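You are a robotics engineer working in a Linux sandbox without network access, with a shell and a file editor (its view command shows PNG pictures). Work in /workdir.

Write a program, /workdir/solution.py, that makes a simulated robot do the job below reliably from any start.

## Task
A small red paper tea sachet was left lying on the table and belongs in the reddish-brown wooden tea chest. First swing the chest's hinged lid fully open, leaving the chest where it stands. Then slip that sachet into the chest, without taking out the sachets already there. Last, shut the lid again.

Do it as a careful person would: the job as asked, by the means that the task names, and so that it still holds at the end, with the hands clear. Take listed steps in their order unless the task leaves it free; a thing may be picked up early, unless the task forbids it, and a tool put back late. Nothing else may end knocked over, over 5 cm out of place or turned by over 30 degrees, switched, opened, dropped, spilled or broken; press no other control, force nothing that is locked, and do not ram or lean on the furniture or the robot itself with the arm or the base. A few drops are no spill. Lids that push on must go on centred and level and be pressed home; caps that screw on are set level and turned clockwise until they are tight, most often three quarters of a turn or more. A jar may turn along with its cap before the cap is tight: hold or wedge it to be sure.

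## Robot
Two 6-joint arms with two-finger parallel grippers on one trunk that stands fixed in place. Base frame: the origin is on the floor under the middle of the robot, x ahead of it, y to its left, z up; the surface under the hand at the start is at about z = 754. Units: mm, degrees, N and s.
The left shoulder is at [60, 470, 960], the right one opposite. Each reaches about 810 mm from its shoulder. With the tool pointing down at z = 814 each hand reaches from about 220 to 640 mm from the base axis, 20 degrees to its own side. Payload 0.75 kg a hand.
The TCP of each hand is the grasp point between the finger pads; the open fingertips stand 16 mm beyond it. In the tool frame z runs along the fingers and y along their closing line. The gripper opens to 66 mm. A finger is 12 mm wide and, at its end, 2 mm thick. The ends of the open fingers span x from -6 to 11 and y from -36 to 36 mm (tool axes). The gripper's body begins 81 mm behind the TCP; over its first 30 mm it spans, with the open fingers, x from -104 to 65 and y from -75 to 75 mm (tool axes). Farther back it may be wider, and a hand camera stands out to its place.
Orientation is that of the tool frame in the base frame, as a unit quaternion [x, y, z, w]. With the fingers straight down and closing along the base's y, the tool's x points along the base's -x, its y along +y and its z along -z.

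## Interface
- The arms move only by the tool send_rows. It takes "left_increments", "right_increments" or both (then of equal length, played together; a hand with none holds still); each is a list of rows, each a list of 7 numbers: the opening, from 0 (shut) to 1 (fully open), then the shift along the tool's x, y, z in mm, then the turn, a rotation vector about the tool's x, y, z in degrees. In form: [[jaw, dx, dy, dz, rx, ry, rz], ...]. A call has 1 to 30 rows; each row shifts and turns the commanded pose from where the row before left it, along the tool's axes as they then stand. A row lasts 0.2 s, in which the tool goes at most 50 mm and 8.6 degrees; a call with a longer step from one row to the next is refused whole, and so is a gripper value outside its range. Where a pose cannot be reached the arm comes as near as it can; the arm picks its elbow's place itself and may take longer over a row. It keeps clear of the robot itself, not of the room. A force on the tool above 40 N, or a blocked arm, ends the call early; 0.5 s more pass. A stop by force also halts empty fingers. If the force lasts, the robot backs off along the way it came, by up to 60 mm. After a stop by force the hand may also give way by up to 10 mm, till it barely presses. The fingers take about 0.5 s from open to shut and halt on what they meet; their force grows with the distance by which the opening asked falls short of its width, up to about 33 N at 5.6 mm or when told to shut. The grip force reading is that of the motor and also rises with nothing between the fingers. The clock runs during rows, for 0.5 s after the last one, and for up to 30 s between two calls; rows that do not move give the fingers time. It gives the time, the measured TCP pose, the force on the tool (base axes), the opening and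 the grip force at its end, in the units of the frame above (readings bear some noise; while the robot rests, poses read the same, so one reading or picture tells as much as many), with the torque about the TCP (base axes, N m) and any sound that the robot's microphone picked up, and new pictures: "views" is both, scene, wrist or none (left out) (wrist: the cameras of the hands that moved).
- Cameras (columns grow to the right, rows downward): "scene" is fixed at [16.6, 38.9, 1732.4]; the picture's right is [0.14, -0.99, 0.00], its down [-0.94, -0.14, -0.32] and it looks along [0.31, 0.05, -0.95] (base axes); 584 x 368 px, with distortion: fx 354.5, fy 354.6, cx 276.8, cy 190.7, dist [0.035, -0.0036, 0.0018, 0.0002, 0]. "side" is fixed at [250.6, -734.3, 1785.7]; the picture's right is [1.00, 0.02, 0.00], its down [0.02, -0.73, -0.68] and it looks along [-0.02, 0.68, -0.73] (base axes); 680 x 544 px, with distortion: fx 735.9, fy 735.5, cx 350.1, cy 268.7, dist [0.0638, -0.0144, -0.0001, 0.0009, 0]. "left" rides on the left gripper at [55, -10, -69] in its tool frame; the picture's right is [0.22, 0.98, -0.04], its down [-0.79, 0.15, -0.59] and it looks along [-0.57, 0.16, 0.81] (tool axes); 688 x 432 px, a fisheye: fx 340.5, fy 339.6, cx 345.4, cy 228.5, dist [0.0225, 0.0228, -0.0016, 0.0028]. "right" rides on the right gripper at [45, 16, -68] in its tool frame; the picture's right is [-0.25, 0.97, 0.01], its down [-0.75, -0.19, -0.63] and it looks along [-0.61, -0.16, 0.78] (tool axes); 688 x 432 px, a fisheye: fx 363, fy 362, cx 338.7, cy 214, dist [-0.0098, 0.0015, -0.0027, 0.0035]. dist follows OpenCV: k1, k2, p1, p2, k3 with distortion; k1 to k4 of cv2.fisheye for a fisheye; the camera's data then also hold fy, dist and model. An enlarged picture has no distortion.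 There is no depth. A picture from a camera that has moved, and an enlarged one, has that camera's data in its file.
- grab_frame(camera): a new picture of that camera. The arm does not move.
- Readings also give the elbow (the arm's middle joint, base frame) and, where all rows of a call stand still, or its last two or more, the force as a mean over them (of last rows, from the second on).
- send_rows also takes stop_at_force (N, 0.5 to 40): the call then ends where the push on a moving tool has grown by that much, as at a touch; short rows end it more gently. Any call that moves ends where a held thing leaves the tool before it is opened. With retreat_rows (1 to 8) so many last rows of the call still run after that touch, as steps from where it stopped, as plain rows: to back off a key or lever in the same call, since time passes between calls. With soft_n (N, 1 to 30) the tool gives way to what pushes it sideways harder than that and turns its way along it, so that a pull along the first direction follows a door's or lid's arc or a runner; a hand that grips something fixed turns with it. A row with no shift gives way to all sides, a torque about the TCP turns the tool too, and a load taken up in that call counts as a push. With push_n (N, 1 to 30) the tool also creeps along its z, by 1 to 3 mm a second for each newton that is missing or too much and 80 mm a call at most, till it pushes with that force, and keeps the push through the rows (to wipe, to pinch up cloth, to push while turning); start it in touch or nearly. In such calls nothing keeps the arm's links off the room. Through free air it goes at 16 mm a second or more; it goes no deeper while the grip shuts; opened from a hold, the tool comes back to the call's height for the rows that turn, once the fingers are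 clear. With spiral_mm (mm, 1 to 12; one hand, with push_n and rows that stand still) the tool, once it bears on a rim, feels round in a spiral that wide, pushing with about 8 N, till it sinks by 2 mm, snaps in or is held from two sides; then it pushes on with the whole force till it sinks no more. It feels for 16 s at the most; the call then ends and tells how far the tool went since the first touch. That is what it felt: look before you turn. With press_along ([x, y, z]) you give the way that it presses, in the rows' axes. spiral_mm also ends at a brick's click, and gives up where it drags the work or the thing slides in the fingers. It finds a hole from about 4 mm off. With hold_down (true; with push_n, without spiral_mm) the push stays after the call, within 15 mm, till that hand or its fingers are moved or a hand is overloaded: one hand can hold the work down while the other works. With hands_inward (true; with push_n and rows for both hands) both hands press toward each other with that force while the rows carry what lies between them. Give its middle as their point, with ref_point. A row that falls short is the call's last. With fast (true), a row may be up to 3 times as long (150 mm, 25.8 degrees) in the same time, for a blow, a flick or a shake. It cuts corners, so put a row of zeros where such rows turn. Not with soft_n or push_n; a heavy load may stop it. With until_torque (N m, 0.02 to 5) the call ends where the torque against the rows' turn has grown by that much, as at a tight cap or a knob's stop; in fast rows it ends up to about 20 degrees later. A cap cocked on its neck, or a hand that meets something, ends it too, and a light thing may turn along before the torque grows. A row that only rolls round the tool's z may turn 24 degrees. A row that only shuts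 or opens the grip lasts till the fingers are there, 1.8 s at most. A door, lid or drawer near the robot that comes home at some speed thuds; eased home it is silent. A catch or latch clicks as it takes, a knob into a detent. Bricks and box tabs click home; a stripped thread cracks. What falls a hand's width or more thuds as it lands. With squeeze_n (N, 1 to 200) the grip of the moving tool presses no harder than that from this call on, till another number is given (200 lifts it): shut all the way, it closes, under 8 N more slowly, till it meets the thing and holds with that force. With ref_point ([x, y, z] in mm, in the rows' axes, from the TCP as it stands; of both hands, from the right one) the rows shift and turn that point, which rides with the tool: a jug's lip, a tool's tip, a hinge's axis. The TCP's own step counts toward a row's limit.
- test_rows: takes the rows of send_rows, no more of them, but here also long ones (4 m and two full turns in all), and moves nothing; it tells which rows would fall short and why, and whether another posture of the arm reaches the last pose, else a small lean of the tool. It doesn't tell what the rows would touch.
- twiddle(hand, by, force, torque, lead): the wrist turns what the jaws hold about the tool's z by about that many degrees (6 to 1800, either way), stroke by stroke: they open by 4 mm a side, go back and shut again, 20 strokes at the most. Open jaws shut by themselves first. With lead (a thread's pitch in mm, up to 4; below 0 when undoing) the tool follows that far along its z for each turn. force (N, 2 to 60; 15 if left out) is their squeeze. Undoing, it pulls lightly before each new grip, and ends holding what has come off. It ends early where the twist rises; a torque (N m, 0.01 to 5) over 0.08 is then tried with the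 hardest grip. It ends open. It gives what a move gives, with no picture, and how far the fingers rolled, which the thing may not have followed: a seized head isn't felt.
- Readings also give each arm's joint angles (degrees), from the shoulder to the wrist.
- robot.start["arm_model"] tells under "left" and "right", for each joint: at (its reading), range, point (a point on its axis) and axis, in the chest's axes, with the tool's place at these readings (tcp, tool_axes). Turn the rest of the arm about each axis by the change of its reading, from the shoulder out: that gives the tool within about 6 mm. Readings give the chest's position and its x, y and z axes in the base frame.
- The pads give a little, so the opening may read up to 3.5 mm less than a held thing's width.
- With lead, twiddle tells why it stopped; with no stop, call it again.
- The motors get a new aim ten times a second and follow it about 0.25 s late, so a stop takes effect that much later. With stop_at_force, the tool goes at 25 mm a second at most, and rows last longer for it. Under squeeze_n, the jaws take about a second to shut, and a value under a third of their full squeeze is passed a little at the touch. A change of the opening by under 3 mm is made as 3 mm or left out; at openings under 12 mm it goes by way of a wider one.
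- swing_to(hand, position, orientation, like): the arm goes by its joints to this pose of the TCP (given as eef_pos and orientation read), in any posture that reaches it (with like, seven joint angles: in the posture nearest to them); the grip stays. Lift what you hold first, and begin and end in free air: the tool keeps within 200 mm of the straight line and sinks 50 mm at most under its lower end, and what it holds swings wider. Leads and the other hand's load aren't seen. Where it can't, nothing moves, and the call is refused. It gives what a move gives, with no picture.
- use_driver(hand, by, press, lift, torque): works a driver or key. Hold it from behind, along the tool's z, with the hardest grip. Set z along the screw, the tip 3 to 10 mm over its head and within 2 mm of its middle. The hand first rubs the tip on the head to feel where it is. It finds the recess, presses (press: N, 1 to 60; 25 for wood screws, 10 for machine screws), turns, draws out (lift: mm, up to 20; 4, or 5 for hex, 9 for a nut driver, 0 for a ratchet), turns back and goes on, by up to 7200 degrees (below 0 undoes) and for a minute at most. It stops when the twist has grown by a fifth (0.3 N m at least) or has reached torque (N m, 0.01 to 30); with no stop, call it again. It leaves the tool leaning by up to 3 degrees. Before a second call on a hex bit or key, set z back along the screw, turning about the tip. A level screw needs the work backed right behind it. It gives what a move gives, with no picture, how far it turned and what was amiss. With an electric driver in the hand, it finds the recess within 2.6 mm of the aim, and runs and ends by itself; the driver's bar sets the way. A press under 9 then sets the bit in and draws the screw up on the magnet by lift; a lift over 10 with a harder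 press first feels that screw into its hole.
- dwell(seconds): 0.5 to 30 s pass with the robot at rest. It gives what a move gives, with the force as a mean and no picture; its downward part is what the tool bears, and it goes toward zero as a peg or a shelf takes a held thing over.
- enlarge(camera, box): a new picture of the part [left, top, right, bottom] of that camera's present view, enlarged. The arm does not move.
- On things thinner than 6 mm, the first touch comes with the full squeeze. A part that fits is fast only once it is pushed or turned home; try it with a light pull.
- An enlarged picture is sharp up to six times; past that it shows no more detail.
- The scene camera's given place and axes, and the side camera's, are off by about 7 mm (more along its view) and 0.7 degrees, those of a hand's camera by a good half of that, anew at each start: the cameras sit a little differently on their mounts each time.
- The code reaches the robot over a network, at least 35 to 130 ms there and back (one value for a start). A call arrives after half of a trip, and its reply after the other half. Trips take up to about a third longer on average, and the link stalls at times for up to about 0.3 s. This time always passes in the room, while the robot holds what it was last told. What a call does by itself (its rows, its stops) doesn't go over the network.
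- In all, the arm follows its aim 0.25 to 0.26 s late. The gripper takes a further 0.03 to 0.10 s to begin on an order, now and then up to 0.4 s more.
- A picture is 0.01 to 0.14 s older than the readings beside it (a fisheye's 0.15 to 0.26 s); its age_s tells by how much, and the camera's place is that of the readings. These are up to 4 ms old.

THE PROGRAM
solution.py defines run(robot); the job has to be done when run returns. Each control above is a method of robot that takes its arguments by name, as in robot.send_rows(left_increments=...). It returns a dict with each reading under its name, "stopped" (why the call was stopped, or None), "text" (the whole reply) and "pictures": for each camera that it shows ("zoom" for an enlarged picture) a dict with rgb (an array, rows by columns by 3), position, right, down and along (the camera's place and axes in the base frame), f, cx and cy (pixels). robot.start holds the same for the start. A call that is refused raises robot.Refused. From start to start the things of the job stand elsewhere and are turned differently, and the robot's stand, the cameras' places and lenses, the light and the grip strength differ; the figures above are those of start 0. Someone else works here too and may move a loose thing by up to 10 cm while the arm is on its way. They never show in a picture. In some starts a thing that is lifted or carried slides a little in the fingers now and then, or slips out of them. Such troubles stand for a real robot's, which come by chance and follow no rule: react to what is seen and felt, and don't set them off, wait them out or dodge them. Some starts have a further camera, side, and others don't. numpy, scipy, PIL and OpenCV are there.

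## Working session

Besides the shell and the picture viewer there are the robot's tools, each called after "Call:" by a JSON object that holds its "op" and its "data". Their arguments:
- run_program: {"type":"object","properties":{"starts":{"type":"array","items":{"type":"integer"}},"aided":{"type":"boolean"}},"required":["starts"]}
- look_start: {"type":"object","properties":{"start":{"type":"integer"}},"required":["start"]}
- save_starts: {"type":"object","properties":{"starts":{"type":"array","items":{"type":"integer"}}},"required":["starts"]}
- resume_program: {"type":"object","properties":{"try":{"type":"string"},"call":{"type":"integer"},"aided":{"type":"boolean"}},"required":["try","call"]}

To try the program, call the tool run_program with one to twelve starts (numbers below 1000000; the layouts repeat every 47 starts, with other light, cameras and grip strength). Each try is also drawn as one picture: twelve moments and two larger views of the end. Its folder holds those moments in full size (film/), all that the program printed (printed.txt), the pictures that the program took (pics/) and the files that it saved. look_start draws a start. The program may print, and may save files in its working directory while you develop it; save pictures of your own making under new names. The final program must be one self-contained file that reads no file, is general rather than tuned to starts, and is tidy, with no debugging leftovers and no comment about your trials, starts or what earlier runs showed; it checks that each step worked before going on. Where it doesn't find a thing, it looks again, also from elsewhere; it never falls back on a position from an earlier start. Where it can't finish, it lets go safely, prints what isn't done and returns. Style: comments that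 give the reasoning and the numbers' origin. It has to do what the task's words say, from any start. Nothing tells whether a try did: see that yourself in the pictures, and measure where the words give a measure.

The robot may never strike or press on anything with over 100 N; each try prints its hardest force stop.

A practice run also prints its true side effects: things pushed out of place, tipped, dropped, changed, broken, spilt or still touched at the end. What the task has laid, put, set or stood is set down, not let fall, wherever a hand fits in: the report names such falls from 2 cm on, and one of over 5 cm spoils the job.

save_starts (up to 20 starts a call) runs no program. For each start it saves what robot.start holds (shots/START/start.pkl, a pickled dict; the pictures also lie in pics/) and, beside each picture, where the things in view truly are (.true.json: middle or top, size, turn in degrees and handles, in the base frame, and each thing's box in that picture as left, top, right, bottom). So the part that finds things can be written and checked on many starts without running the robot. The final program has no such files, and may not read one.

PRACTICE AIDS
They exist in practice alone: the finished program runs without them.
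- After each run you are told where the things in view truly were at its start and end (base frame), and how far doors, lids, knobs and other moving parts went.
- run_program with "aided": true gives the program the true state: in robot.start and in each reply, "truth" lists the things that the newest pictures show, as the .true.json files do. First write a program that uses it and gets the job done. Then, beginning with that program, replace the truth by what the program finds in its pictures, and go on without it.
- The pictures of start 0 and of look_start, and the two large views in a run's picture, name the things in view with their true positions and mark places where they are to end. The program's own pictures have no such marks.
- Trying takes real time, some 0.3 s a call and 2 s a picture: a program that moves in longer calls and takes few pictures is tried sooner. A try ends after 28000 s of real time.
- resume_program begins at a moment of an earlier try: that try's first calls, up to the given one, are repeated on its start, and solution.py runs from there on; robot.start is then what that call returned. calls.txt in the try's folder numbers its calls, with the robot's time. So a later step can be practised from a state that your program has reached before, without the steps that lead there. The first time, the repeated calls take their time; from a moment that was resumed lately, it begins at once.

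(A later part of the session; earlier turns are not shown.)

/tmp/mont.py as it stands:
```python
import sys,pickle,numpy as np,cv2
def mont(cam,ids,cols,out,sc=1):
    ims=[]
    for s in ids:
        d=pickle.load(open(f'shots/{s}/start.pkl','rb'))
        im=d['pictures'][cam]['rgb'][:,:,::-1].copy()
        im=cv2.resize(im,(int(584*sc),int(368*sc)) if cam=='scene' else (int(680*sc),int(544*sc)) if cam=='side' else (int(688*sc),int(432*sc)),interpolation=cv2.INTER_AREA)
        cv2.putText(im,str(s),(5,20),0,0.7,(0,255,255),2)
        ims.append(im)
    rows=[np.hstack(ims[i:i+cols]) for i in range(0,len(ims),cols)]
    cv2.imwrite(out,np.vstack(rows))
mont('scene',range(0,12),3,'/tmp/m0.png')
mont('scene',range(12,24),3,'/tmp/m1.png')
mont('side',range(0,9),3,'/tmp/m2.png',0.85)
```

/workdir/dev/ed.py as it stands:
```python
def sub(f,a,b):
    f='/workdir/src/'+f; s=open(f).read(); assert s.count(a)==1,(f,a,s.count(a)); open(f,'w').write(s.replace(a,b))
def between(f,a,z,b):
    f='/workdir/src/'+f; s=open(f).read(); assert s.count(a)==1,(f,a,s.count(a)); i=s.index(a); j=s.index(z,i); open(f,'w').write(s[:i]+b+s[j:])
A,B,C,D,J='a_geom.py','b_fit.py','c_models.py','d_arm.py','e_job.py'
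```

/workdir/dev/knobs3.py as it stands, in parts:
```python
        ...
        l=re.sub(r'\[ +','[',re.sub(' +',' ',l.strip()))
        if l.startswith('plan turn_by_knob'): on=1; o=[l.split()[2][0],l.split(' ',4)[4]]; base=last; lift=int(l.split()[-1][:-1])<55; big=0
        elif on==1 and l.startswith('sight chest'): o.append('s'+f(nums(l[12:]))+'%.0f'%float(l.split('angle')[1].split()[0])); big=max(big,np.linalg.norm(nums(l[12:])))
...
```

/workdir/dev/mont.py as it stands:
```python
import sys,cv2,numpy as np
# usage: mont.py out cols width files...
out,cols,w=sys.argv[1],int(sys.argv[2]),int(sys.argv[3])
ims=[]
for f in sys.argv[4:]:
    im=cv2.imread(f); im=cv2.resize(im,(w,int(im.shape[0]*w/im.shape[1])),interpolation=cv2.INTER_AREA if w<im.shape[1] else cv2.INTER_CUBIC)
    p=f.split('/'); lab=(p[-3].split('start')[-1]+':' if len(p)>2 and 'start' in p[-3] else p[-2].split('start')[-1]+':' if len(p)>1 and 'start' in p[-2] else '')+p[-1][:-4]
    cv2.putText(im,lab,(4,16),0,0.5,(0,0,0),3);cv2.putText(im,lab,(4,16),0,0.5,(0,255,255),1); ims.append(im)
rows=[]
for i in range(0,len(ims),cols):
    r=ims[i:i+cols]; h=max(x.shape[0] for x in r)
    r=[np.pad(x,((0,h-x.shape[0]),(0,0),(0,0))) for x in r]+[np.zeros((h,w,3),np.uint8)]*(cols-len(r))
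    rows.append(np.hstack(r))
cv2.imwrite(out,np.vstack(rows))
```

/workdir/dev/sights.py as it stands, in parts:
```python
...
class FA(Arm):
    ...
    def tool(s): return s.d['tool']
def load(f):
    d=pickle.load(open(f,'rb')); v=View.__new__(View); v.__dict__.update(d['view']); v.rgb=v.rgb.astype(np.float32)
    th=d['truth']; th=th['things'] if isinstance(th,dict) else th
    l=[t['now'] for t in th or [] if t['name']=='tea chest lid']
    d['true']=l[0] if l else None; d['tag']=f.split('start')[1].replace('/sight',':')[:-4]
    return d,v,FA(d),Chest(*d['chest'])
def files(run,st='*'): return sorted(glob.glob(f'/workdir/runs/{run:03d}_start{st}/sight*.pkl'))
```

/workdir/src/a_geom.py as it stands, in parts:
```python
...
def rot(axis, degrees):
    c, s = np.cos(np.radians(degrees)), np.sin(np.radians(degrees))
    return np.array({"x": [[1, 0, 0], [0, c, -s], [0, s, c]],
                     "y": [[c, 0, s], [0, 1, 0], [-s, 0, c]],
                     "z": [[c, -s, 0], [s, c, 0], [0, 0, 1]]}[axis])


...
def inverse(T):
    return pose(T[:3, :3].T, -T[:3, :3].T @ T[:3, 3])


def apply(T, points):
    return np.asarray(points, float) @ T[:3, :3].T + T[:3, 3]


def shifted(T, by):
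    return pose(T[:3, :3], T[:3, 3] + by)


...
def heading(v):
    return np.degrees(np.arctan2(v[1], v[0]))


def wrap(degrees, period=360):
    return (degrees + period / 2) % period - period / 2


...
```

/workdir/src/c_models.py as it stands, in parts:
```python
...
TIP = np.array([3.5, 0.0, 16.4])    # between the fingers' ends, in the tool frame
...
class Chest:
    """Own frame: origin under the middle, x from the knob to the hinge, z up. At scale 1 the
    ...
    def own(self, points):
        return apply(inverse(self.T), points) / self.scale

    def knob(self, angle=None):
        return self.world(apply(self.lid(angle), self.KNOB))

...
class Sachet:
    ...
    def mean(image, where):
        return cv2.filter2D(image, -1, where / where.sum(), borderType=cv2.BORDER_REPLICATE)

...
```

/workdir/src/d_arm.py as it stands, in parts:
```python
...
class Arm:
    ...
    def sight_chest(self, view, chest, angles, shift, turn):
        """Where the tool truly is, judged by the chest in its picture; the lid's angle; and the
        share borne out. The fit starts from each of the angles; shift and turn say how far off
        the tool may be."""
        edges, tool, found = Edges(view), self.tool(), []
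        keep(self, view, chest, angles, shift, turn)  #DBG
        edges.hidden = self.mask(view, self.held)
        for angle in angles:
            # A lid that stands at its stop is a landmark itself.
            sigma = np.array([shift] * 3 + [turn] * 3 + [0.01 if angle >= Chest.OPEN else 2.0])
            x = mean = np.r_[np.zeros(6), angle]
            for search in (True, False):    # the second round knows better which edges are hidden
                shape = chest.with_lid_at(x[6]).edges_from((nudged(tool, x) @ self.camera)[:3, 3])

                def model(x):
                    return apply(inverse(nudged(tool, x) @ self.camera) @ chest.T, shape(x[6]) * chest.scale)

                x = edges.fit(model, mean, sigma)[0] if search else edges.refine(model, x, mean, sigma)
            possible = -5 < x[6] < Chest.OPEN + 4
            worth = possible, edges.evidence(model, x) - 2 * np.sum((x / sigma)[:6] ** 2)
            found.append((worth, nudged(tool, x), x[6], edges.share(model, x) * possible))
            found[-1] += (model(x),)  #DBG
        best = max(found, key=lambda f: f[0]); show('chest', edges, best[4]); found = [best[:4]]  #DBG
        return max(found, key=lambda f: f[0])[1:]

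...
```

View /tmp/m.png

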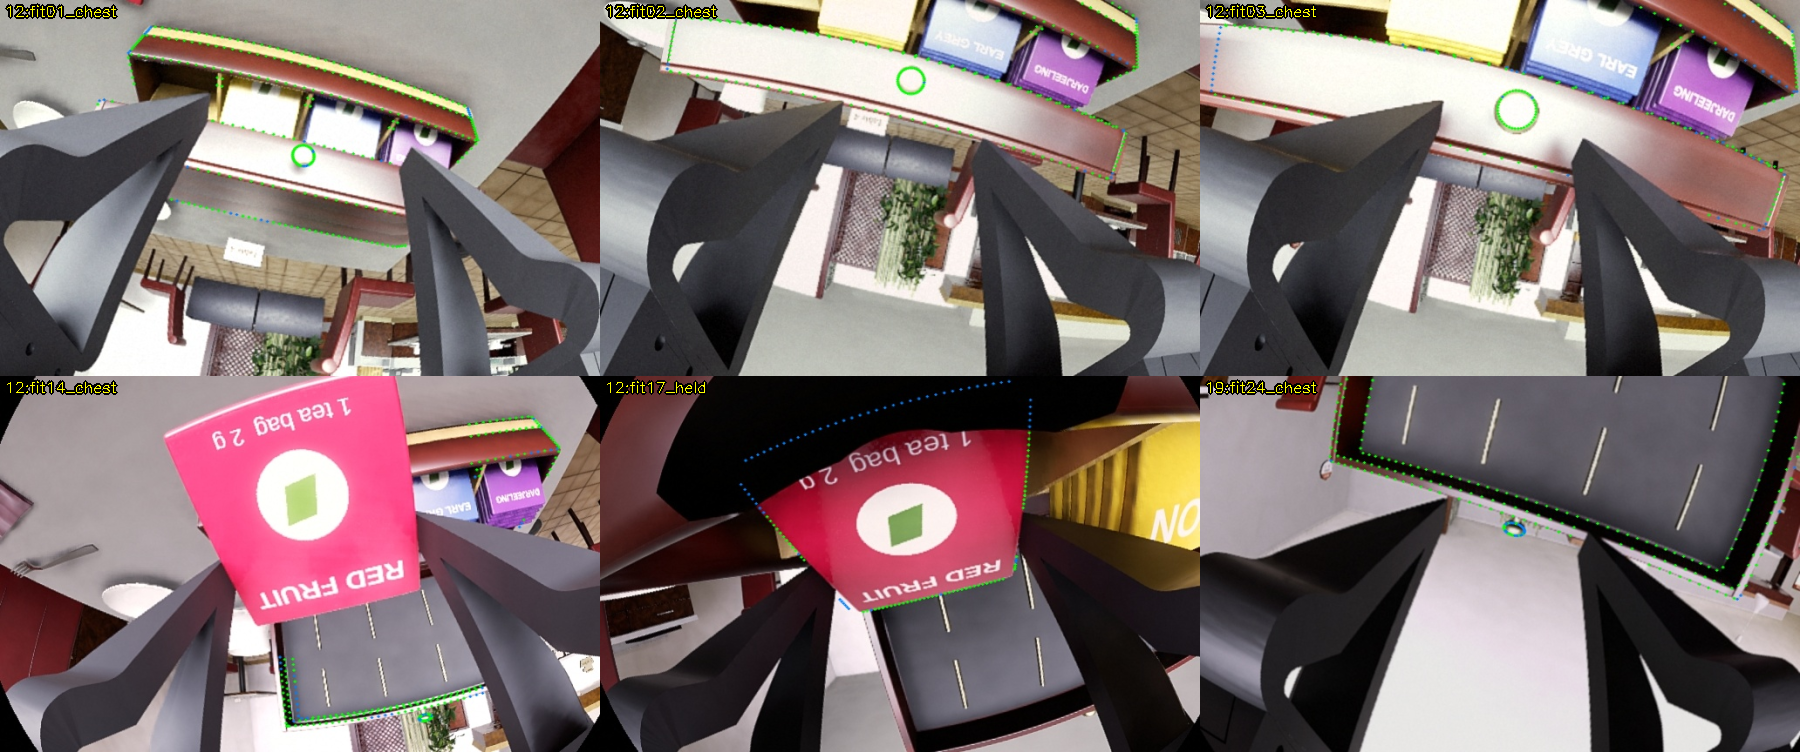

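```bash
cd /workdir && ls -d runs/*_start12 runs/*_start59 runs/*_start106 2>/dev/null | tr '\n' ' '; cat dev/sights.py dev/t_s5.py dev/off.py; grep -n -A8 "def keep" dev/dbg.py; cat src/b_fit.py
```

```text
runs/008_start12 runs/013_start12 runs/014_start12 runs/015_start12 runs/016_start12 runs/017_start12 runs/020_start12 runs/027_start12 from off import *; import d_arm,c_models; from d_arm import *
class FA(Arm):
    def __init__(s,d): s.d=d; s.camera=d['camera']; s.held=d['held'] and Sachet(*d['held'])
    opening=property(lambda s:s.d['opening'])
    def tool(s): return s.d['tool']
def load(f):
    d=pickle.load(open(f,'rb')); v=View.__new__(View); v.__dict__.update(d['view']); v.rgb=v.rgb.astype(np.float32)
    th=d['truth']; th=th['things'] if isinstance(th,dict) else th
    l=[t['now'] for t in th or [] if t['name']=='tea chest lid']
    d['true']=l[0] if l else None; d['tag']=f.split('start')[1].replace('/sight',':')[:-4]
    return d,v,FA(d),Chest(*d['chest'])
def files(run,st='*'): return sorted(glob.glob(f'/workdir/runs/{run:03d}_start{st}/sight*.pkl'))
from sights import *
E=[]
for run in map(int,sys.argv[1:]):
  for f in files(run):
    d,v,a,c=load(f)
    if not d['held'] or d['shift']>6: continue
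    th=d['truth']; th=th['things'] if isinstance(th,dict) else th
    lid=[t for t in th if t['name']=='tea chest lid']; sa=[t for t in th if t['name']=='tea sachet' and t['centre'][2]>815]
    if not lid or not sa: continue
    lid=lid[0]; ax=np.array(lid['axis']); yaw=heading(ax)+90; yaw=c.yaw+wrap(yaw-c.yaw,180)
    true=rot('z',-yaw)@(np.array(sa[0]['centre'])-lid['pivot'])
    def err(T): return (c.own(apply(T,a.held.centre))-Chest.HINGE)*c.scale-true
    r=[err(a.tool())]+[err(a.sight_chest(v,c,[92],*p)[0]) for p in ((5,1.5),(2,.6))]
    E.append(np.ravel(r)); print(run,d['tag'],*[x.round().astype(int) for x in r])
print(np.mean(E,0),np.std(E,0),np.abs(E).max(0))
import sys,time,builtins; sys.path.insert(0,'/workdir/dev'); sys.path.insert(0,'/workdir/src')
from data import *; from vis import *; import dbg; from dbg import SHOWN
dbg.OFFLINE[0]=True; builtins.log=lambda *a:None; builtins.show=dbg.show
class Fake:
    def __init__(s,r): s.start=s.r=r
    def grab_frame(s,camera): return s.r
builtins.keep=lambda *a:None
builtins.show_table=dbg.show_table
29:def keep(arm,view,chest,angles,shift,turn):
30-    if OFFLINE[0]: return
31-    import pickle
32-    th=arm.robot.grab_frame(camera='scene').get('truth') if 'truth' in arm.robot.start and not _t0.get('skip') else None
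33-    _k[0]+=1; v=dict(view.__dict__); v['rgb']=v['rgb'].astype(np.uint8)
34-    pickle.dump(dict(view=v,chest=(chest.T,chest.scale,chest.angle),angles=list(angles),shift=shift,turn=turn,tool=arm.tool(),camera=arm.camera,opening=arm.opening,name=arm.name,
35-        held=arm.held and (arm.held.T,arm.held.scale),truth=th,where=sys._getframe(3).f_code.co_name),open('sight%02d.pkl'%_k[0],'wb'))
36-def show_table(view,grid,g):
37-    im=cv2.remap(view.rgb,view.project(grid).astype(np.float32),None,cv2.INTER_LINEAR); im=np.clip(im*200/np.percentile(im,80),0,255); im[g]=im[g]*.5+np.array([0,127,0]); im=im[::-1,::-1].astype(np.uint8)
from a_geom import *  #SRC
# -------------------------------------------------------------- edge fitting
# Everything is located by laying a wire model over a picture. A model is a function
# from its parameters to "ticks" in the camera's frame: an array N x 2 x 3 that holds
# points on the edges, each with a second point 1 mm further along its edge.

def ticks(a, b, spacing):
    a, b = np.asarray(a, float), np.asarray(b, float)
    n = max(2, int(round(np.linalg.norm(b - a) / spacing)))
    points = a + (b - a) * ((np.arange(n) + 0.5) / n)[:, None]
    return np.stack([points, points + unit(b - a)], axis=1)


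class Edges:
    """The edges of one picture, and the fitting of a model to them."""

    def __init__(self, view, image=None, faint=2.0):
        """Without an image, all colour edges count. With one (a single channel), only those
        that have the higher value to the right of the tick. faint: half-weight gradient."""
        self.view, self.faint, self.signed = view, faint, image is not None
        if image is None:
            image = 100 * np.log(view.rgb + 30)     # edges in shade then count like lit ones
        image = cv2.GaussianBlur(image.astype(np.float32), (0, 0), 1.0)
        self.gx, self.gy = (cv2.Sobel(image, cv2.CV_32F, *d, scale=1 / 8) for d in ((1, 0), (0, 1)))
        self.hidden = np.zeros(view.rgb.shape[:2], np.float32)

    def _across(self, model, x, reach):
        """Pixels and normals of the ticks, and the edges found across each of them."""
        ends = self.view.lens(model(x))
        at, along = ends[:, 0], unit(ends[:, 1] - ends[:, 0])
        normal = along[:, ::-1] * [-1, 1]
        steps = np.arange(-reach - 1, reach + 2)
        pixels = at[:, None] + steps[:, None] * normal[:, None]
        gx, gy = (np.atleast_3d(sample(g, pixels)) for g in (self.gx, self.gy))
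        nx, ny = normal[:, :1, None], normal[:, 1:, None]
        rise = gx * nx + gy * ny
        rise = rise[..., 0] if self.signed else np.linalg.norm(rise, axis=2)
        askew = np.linalg.norm(gy * nx - gx * ny, axis=2)[:, 1:-1]
        before, here, after = rise[:, :-2], rise[:, 1:-1], rise[:, 2:]
        seen = (self.view.shows(pixels) & (sample(self.hidden, pixels) == 0))[:, 1:-1]
        strength = np.maximum(here - 2 * askew, 0) * ((here > before) & (here >= after) & seen)
        place = steps[1:-1] + np.clip((after - before) / (2 * (2 * here - before - after) + 1e-6), -1, 1)
        return at, normal, place, strength ** 2 / (strength ** 2 + self.faint ** 2), seen[:, reach]

    def _slopes(self, model, x, sigma, at, normal):
        """How far each tick moves across its edge, in pixels for one sigma of each parameter."""
        return np.column_stack([np.sum((self.view.lens(model(x + d * 0.01)[:, 0]) - at) * normal, 1) * 100
                                for d in np.diag(sigma)])

    def support(self, model, x, within=1.5):
        """For each tick, how well an edge bears it out (0 to 1), and whether it is in view."""
        _, _, place, weight, seen = self._across(model, x, int(2 * within) + 1)
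        return np.max(weight * np.exp(-0.5 * (place / within) ** 2), axis=1), seen

    def share(self, model, x):
        """The share of the ticks in view that lie on an edge; small if few are in view."""
        borne, seen = self.support(model, x)
        return borne[seen].sum() / max(seen.sum(), 60)

    def evidence(self, model, x):
        """Ticks on an edge less ticks off one. Unlike the share, this compares models of
        different size fairly: a shut chest has few edges, and most are also an open one's."""
        borne, seen = self.support(model, x)
        return np.sum(2 * borne[seen] - 1)

    def refine(self, model, x, mean, sigma, widths=(5, 3, 2, 1.5, 1.2)):
        """Pulls the model onto the edges near it; mean and sigma say what was known before."""
        x = np.array(x, float)
        for width in widths:
            at, normal, place, weight, _ = self._across(model, x, int(3 * width) + 1)
            J = self._slopes(model, x, sigma, at, normal)
            step = np.zeros(len(x))
            for _ in range(5):
                pull = weight * np.exp(-0.5 * ((place - (J @ step)[:, None]) / width) ** 2)
                # 0.15 stands for "no edge here". Neighbouring ticks share their errors,
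                # so each counts as a measurement of only 2 px (a weight of 1/4).
                pull /= 4 * (pull.sum(1, keepdims=True) + 0.15)
                step = np.linalg.solve((J.T * pull.sum(1)) @ J + np.eye(len(x)),
                                       J.T @ (pull * place).sum(1) - (x - mean) / sigma)
            x += step * sigma
        return x

    def guesses(self, model, mean, sigma, count, reach=90):
        """Distinct parameter sets near which the model meets many edges. Random draws are
        improved step by step against a table of the edges across each tick."""
        at, normal, _, weight, _ = self._across(model, mean, reach)
        J = self._slopes(model, mean, sigma, at, normal).astype(np.float32)
        rows = np.arange(len(J)) * (2 * reach + 1) + reach
        stride = np.linalg.cholesky(np.linalg.inv(J.T @ J / len(J) + 25 * np.eye(len(mean))))
        random = np.random.default_rng(0)
        draws = random.normal(size=(6000, len(mean))) * 1.2
        for width, keep in ((8, 1200), (4, 400), (2, 200)):
            table = cv2.GaussianBlur(weight.astype(np.float32), (6 * width + 1, 1), width)
            table = np.minimum(table * width * 2.5, 1)
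            # Cluttered parts of the picture have edges everywhere and so prove less.
            table = (table - 0.5 * cv2.blur(table, (41, 1))).ravel()

            def worth(d):
                moved = np.clip(np.rint(d.astype(np.float32) @ J.T), -reach, reach).astype(int)
                return table[moved + rows].sum(1) - (d ** 2).sum(1)

            draws = draws[np.argsort(-worth(draws))[:keep]]
            value = worth(draws)
            for _ in range(12):
                trial = draws + random.normal(size=draws.shape) @ stride.T * width * 0.45
                trial_value = worth(trial)
                better = trial_value > value
                draws[better], value[better] = trial[better], trial_value[better]
        chosen = []
        for d in draws[np.argsort(-value)]:
            if len(chosen) < count and all(np.sqrt(np.mean((J @ (d - c)) ** 2)) > 4 for c in chosen):
                chosen.append(d)
        return [mean + d * sigma for d in chosen]

    def fit(self, model, mean, sigma, tries=8):
        """The best parameters, and their share."""
        mean, sigma = np.asarray(mean, float), np.asarray(sigma, float)
        starts = [mean] + (self.guesses(model, mean, sigma, tries) if tries else [])
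        best = max((self.refine(model, x, mean, sigma) for x in starts),
                   key=lambda x: self.support(model, x)[0].sum() - np.sum(((x - mean) / sigma) ** 2))
        return best, self.share(model, best)
```

```bash
cd /workdir/dev && cat > t_s9.py <<'E'
from sights import *
for run in map(int,sys.argv[1:]):
  for f in files(run):
    d,v,a,c=load(f)
    if not d['held'] or d['shift']<6: continue
    th=d['truth']; th=th['things'] if isinstance(th,dict) else th
    lid=[t for t in th if t['name']=='tea chest lid']; sa=[t for t in th if t['name']=='tea sachet' and t['centre'][2]>815]
    if not lid or not sa: continue
    lid=lid[0]; ax=np.array(lid['axis']); yaw=heading(ax)+90; yaw=c.yaw+wrap(yaw-c.yaw,180)
    true=rot('z',-yaw)@(np.array(sa[0]['centre'])-lid['pivot'])
    def err(T): return (c.own(apply(T,a.held.centre))-Chest.HINGE)*c.scale-true
    r=[err(a.tool())]+[err(a.sight_chest(v,c,[92],14,3)[0])]
    F=lambda x:str(x.round().astype(int).tolist()).replace(' ','')
    print(run,d['tag'].split(':')[0],d['name'][0],F(c.own(apply(a.tool(),TIP))[:2]),round(wrap(heading(a.tool()[:3,1])-90-c.yaw)),*map(F,r),end=' | ')
E
cat > t_s10.py <<'E'
from sights import *
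orig=Chest.edges_from
def noknob(self,eye):
    f=orig(self,eye); keep=np.linalg.norm(f(self.angle)[:,0]-apply(self.lid(),self.KNOB),axis=1)>8
    return lambda a:f(a)[keep]
F=lambda x:str(x.round().astype(int).tolist()).replace(' ','')
E={}
for run in map(int,sys.argv[1:]):
  for f in files(run):
    d,v,a,c=load(f)
    if d['where']!='turn_by_knob' or c.angle>40 or d['shift']<6: continue
    r=[]
    for fn,pr in ((orig,(d['shift'],d['turn'])),(noknob,(d['shift'],d['turn'])),(orig,(3,1)),(noknob,(3,1))):
        Chest.edges_from=fn
        T,ang,sh=a.sight_chest(v,c,d['angles'],*pr); r.append(T[:3,3]-a.tool()[:3,3])
    if d['name']=='left': E.setdefault(c.angle>3,[]).append(np.ravel(r))
    if np.abs(r).max()>3.5: print(run,d['tag'],d['name'][0],round(c.angle),*map(F,r))
for k in E: print(k,np.mean(E[k],0).round(1),np.std(E[k],0).round(1))
E
python3 t_s9.py 22 25 26 27 > /tmp/a.txt & python3 t_s10.py 22 24 25 27; wait; cat /tmp/a.txt; for r in 017 020; do echo; cat ../runs/${r}_start12/printed.txt; grep -A4 " placed" ../runs/${r}_start12/log.txt | cut -c1-120; done
```

```text
22 19:02 l 0 [4,-1,4] [5,-2,4] [4,-1,3] [5,-2,4]
22 26:02 l 0 [4,2,0] [4,3,0] [4,2,0] [4,2,0]
22 9:10 l 16 [-1,0,-3] [-1,0,-4] [-1,0,-3] [-1,0,-3]
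24 67:02 l 0 [0,-1,2] [1,-4,3] [0,-1,2] [1,-2,3]
24 79:02 l 0 [3,1,1] [4,-1,1] [3,1,1] [3,0,1]
25 56:02 l 16 [-2,-1,-5] [-2,-1,-5] [1,0,1] [1,1,0]
25 68:02 r 16 [-18,-2,-12] [-17,-3,-12] [-9,0,-2] [-9,-1,-2]
25 80:02 l 8 [-3,-1,-4] [-2,0,-1] [-1,-1,0] [-1,0,0]
27 12:02 l 17 [-9,2,-4] [-9,1,-4] [-6,1,-2] [-7,1,-1]
27 19:02 l 0 [4,-2,4] [5,-3,4] [4,-2,4] [5,-2,4]
27 21:02 r 15 [-19,-3,-7] [-19,-3,-7] [-12,-1,1] [-12,-1,1]
27 43:02 l 7 [6,2,3] [6,1,3] [6,2,3] [6,1,3]
27 79:02 l 0 [3,2,1] [4,0,1] [3,2,1] [3,1,1]
True [-0.2  0.5 -0.9 -0.1  0.2 -0.9  0.1  0.5 -0.3  0.2  0.3 -0.3] [2.8 1.  2.  2.7 1.1 1.9 2.2 0.9 1.4 2.3 0.9 1.3]
False [ 1.2  0.1  1.   1.5 -0.4  1.2  1.2  0.1  1.   1.4 -0.2  1.2] [1.7 1.2 1.3 1.8 1.5 1.3 1.7 1.2 1.2 1.7 1.2 1.3]
22 13 r [-123,-23] 25 [3,1,-3] [4,4,1] | 22 18 r [-125,-25] 25 [1,1,0] [1,3,1] | 22 19 r [-124,-56] 0 [3,1,-2] [0,5,1] | 22 25 l [-126,1] 0 [3,3,0] [5,3,0] | 22 26 l [-126,1] 0 [1,-2,-2] [-2,-9,-4] | 22 29 l [-125,1] 0 [3,1,-2] [3,3,-1] | 22 3 l [-126,0] 0 [-6,-1,0] [-4,1,1] | 22 35 l [-125,1] 0 [1,-1,2] [-1,1,4] | 22 40 l [-125,0] 0 [3,1,-1] [5,1,2] | 22 44 l [-125,1] 0 [-1,0,-1] [0,1,-2] | 22 46 r [-124,-25] 25 [-4,-2,-4] [-3,2,1] | 22 9 r [-126,-136] 25 [0,0,-3] [0,2,1] | 25 56 r [-125,-136] 25 [2,1,-3] [0,0,4] | 25 68 r [-126,-135] 25 [-2,1,-1] [-4,3,-4] | 25 70 r [-126,-109] 0 [3,-1,-2] [4,2,-5] | 25 80 r [-125,-26] 25 [2,-4,-2] [0,2,3] | 25 81 l [-126,0] 0 [1,2,-3] [-1,-5,-5] | 25 83 l [-126,-1] 0 [-2,-1,0] [-2,2,0] | 25 84 r [-124,-23] 25 [2,2,1] [2,7,0] | 25 85 r [-126,-25] 25 [-2,3,0] [3,5,-1] | 25 86 l [-125,0] 0 [2,-1,0] [5,1,3] | 25 88 l [-125,1] 0 [-1,-1,-3] [0,1,-1] | 26 103 r [-125,-136] 25 [4,0,0] [5,1,0] | 26 13 r [-124,-25] 25 [1,0,-3] [4,3,2] | 26 19 r [-125,-55] 0 [3,-1,-2] [-2,7,1] | 26 44 l [-125,0] 0 [0,-1,0] [1,1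,0] | 26 56 r [-126,-135] 25 [1,-2,-3] [-3,4,-1] | 26 64 l [-125,1] 0 [-1,-1,-1] [0,1,0] | 26 9 r [-125,-111] 0 [0,0,-2] [2,-1,-5] | 27 12 r [-153,-59] 0 [-6,-6,-3] [-9,12,6] | 27 150 r [-138,-11] 0 [2,-1,-2] [3,-2,1] | 27 19 r [-140,-15] 0 [3,1,-2] [-1,10,-2] | 27 21 r [-125,-26] 25 [0,-4,0] [2,2,-1] | 27 22 r [-159,-45] 0 [2,3,-3] [3,-5,-4] | 27 22 r [-166,-53] 0 [4,-5,-4] [4,4,-2] | 27 43 r [-128,-3] 0 [5,-5,-4] [1,-2,1] | 27 64 l [-126,1] 0 [-1,0,0] [0,4,-1] | 27 75 l [-125,-1] 0 [-7,-5,1] [-6,-2,2] | 27 79 l [-126,0] 0 [-3,-2,0] [1,1,-1] | 27 9 r [-143,-18] 0 [-1,0,-2] [2,0,1] | 
Setback while trying to put the sachet into the chest: the hand camera does not show the chest where it was
Setback while trying to put the sachet into the chest: the hand camera does not show the chest where it was
Setback while trying to put the sachet into the chest: the hand camera does not show the chest where it was
Setback while trying to put the sachet into the chest: the hand camera does not show the chest where it was
Setback while trying to put the sachet into the chest: the hand camera does not show the chest where it was
Not done: put the sachet into the chest; shut the lid

Done: the sachet is in the chest and the lid is shut.
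 placed [-0.6  0.4 -2. ]
   [fit17]
 HELD [ 8.3 -1.2 15.7] [ 4.2 -0.4  0.3  0.1  8.3  0.9] 0.39 0.49 61.6
   TRUTH chest moved [ 7.  -4.   0.  -0.6] lid 92.0
 lowest 12.14
```

```bash
cd /workdir/dev && grep -A4 "^def nudge" ../src/a_geom.py && python3 - <<'E'
from ed import *
sub(D,'''sigma = np.array([shift] * 3 + [turn] * 3 + [0.01 if angle >= Chest.OPEN else 2.0])''','''sigma = np.r_[np.ones(3) * shift, np.ones(3) * turn, 0.01 if angle >= Chest.OPEN else 2.0]''')
E
cat > t_s9.py <<'E'
from sights import *
E=[];rng=np.random.default_rng(1); inj=float(sys.argv[1])
P=[(14,3),(14,1.5),((14,14,3),1.5),((14,14,3),.8),((14,14,2),.5),(3,1)]
for run in map(int,sys.argv[2:]):
  for f in files(run):
    d,v,a,c=load(f)
    if not d['held'] or d['shift']<6: continue
    th=d['truth']; th=th['things'] if isinstance(th,dict) else th
    lid=[t for t in th if t['name']=='tea chest lid']; sa=[t for t in th if t['name']=='tea sachet' and t['centre'][2]>815]
    if not lid or not sa: continue
    lid=lid[0]; ax=np.array(lid['axis']); yaw=heading(ax)+90; yaw=c.yaw+wrap(yaw-c.yaw,180)
    true=rot('z',-yaw)@(np.array(sa[0]['centre'])-lid['pivot'])
    def err(T): return (c.own(apply(T,a.held.centre))-Chest.HINGE)*c.scale-true
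    d['tool']=shifted(d['tool'],rot('z',rng.uniform(0,360))[:,0]*inj)
    r=[np.r_[err(a.tool()),0]]
    for p in P:
        T,_,sh=a.sight_chest(v,c,[92],*p); r.append(np.r_[err(T),sh])
    E.append(r)
E=np.array(E)
for i,p in enumerate(['prior']+P): print(inj,p,'rms',np.sqrt((E[:,i,:3]**2).mean(0)).round(1),'max',np.abs(E[:,i,:3]).max(0).round(),'share',np.percentile(E[:,i,3]*100,(0,5,25,50,100)).round())
E
python3 t_s9.py 0 22 24 25 26 27 > /tmp/a.txt & python3 t_s9.py 25 22 24 25 26 27; wait; cat /tmp/a.txt
cd ..; for r in 021 022 024 025 026 027; do for d in runs/${r}_start*; do if grep -q "no longer" $d/log.txt; then echo -n "${d##*start}: "; grep "^sachet" $d/log.txt | awk '$NF>0.78' | tr -d '[]' | awk '{printf "(%d,%d,%d) ",$3,$4,$6}'; echo; fi; done; done;  grep -H -A3 "^ *swing\|camera" runs/02[124567]_start*/log.txt | grep "sight sachet" | tr -d '[]' | awk '$NF>0.6 && $4*$4+$5*$5>144 {print $1,$4,$5,$6}'
```

```text
def nudged(T, change):
    """T shifted by change[:3] and turned about its origin by change[3:6]."""
    return pose(from_rotvec(change[3:6]) @ T[:3, :3], T[:3, 3] + change[:3])


def nudge(A, B):
    """The change that takes A to B."""
    return np.r_[B[:3, 3] - A[:3, 3], to_rotvec(B[:3, :3] @ A[:3, :3].T)]


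25.0 prior rms [17.8 17.6  2.1] max [28. 29.  4.] share [0. 0. 0. 0. 0.]
25.0 (14, 3) rms [3.2 3.6 2.4] max [ 8. 10.  6.] share [59. 62. 68. 71. 80.]
25.0 (14, 1.5) rms [3.2 3.5 3.1] max [ 8. 10. 15.] share [59. 62. 67. 71. 80.]
25.0 ((14, 14, 3), 1.5) rms [3.1 3.4 2.1] max [ 8. 10.  5.] share [59. 62. 68. 71. 80.]
25.0 ((14, 14, 3), 0.8) rms [3.1 2.9 2.2] max [8. 9. 5.] share [56. 62. 68. 71. 80.]
25.0 ((14, 14, 2), 0.5) rms [5.5 2.4 2. ] max [33.  9.  5.] share [53. 62. 68. 71. 80.]
25.0 (3, 1) rms [14.3 10.7  4. ] max [35. 27. 15.] share [35. 42. 51. 59. 77.]
0.0 prior rms [2.9 2.1 2.1] max [7. 6. 4.] share [0. 0. 0. 0. 0.]
0.0 (14, 3) rms [3.4 3.8 2.5] max [ 9. 12.  6.] share [59. 62. 68. 71. 80.]
0.0 (14, 1.5) rms [3.2 3.5 3. ] max [ 8. 10. 15.] share [59. 62. 68. 70. 80.]
0.0 ((14, 14, 3), 1.5) rms [3.2 3.  2.1] max [8. 9. 5.] share [56. 62. 67. 71. 82.]
0.0 ((14, 14, 3), 0.8) rms [3.1 2.8 2.1] max [8. 9. 5.] share [55. 61. 68. 71. 80.]
0.0 ((14, 14, 2), 0.5) rms [3.  2.3 1.8] max [8. 9. 4.] share [58. 62. 67. 71. 80.]
0.0 (3, 1) rms [3.  2.1 2. ] max [8. 7. 5.] share [56. 61. 68. 71. 81.]
29: (298,41,-58) (339,-40,-58) 
3: (379,3,2) (366,104,2) 
40: (344,3,24) (268,52,24) 
44: (283,-18,-67) (209,-18,-64) (264,-14,-64) 
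68: (423,-85,-48) (497,-122,-48) (485,-126,-48) 
70: (224,44,-71) (274,35,-73) 
80: (297,47,83) (253,-12,83) (291,-41,82) 
13: (347,-186,-16) (346,-115,-17) 
44: (283,-18,-67) (332,-2,-67) 
64: (256,71,-33) (284,165,-33) 
150: (441,-33,-21) (448,33,-22) (394,-23,-24) 
19: (437,-75,0) (366,-38,-1) 
21: (388,-86,-47) (307,-133,-48) 
runs/021_start27/log.txt- -8. -9.5 -1.1
runs/022_start19/log.txt- 12.9 -6.4 -1.5
runs/024_start77/log.txt- 16.2 -8. -1.
runs/025_start84/log.txt- 9.6 -9.2 3.
runs/026_start19/log.txt- 12.8 -5.5 -1.8
runs/027_start12/log.txt- 36.6 -26.5 1.9
```

```bash
cd /workdir/dev && cat > t_s10.py <<'E'
from sights import *
F=lambda x:str(x.round().astype(int).tolist()).replace(' ','')
E={}; lift=sys.argv[1]=='lift'
for run in map(int,sys.argv[2:]):
  n=0
  for f in files(run):
    d,v,a,c=load(f)
    n=n+1 if d['where']=='turn_by_knob' else 0
    if n<2 or (c.angle<40)!=lift or (lift and n>2): continue
    r=[]
    for pr in ((5,1.5),(2,.6),(1,.3)):
        T,ang,sh=a.sight_chest(v,c,d['angles'],*pr); r.append(apply(inverse(T),c.knob(ang))-apply(inverse(a.tool()),c.knob()))
    if np.abs(r).max()>3.5 or not lift: print(run,d['tag'],n,d['name'][0],round(c.angle),*map(F,r))
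E
python3 t_s10.py close 27 > /tmp/a.txt & python3 t_s10.py lift 22 24 25 27; wait; cat /tmp/a.txt; cd ..;  python3 dev/mont.py /tmp/m.png 3 560 $(for s in 43 79 150; do tac runs/027_start$s/log.txt | grep -m1 -B12 "plan turn_by_knob" | tac | grep -o "fit[0-9]*" | sed "s|.*|runs/027_start$s/&_chest.jpg|"; done)
```

```text
24 51:03 2 l 15 [-3,1,4] [-1,1,0] [-1,1,0]
25 68:03 2 r 14 [6,-2,-1] [6,-2,0] [5,-2,0]
27 12:03 2 l 17 [1,1,7] [2,1,5] [3,0,-1]
27 21:03 2 r 15 [4,-3,0] [4,-2,0] [4,-2,0]
27 150:15 2 l 92 [-7,2,4] [-6,1,1] [0,0,0]
27 150:16 3 l 92 [-1,-2,5] [-1,-2,4] [-1,-2,3]
27 19:15 2 l 92 [-2,2,0] [-4,2,2] [-3,1,0]
27 19:16 3 l 92 [0,1,1] [0,1,1] [0,1,1]
27 21:15 2 l 92 [-2,-1,2] [-2,-1,1] [-1,-1,0]
27 21:16 3 l 92 [1,0,-1] [1,0,-1] [0,0,-1]
27 22:17 2 l 92 [-1,-1,1] [-1,-1,1] [-1,-1,1]
27 22:18 3 l 92 [0,1,1] [0,1,1] [0,1,1]
27 43:15 2 l 92 [-3,0,5] [-2,-4,2] [-2,-3,1]
27 43:16 3 l 92 [1,-1,-3] [0,-1,-3] [0,0,-2]
27 64:15 2 l 92 [0,-1,-1] [0,2,-1] [0,1,-1]
27 64:16 3 l 92 [-2,-3,4] [-1,-3,2] [0,-3,-1]
27 75:15 2 l 92 [0,-2,0] [0,-2,0] [0,0,0]
27 75:16 3 l 92 [0,4,0] [0,2,0] [0,1,0]
27 79:15 2 l 92 [-4,-1,8] [-2,-2,1] [-1,-2,0]
27 79:16 3 l 92 [-1,4,0] [-1,4,0] [-1,-1,1]
27 9:15 2 l 92 [0,-2,2] [-2,-1,2] [-1,-1,1]
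27 9:16 3 l 92 [1,1,-1] [1,1,-1] [1,1,0]
```

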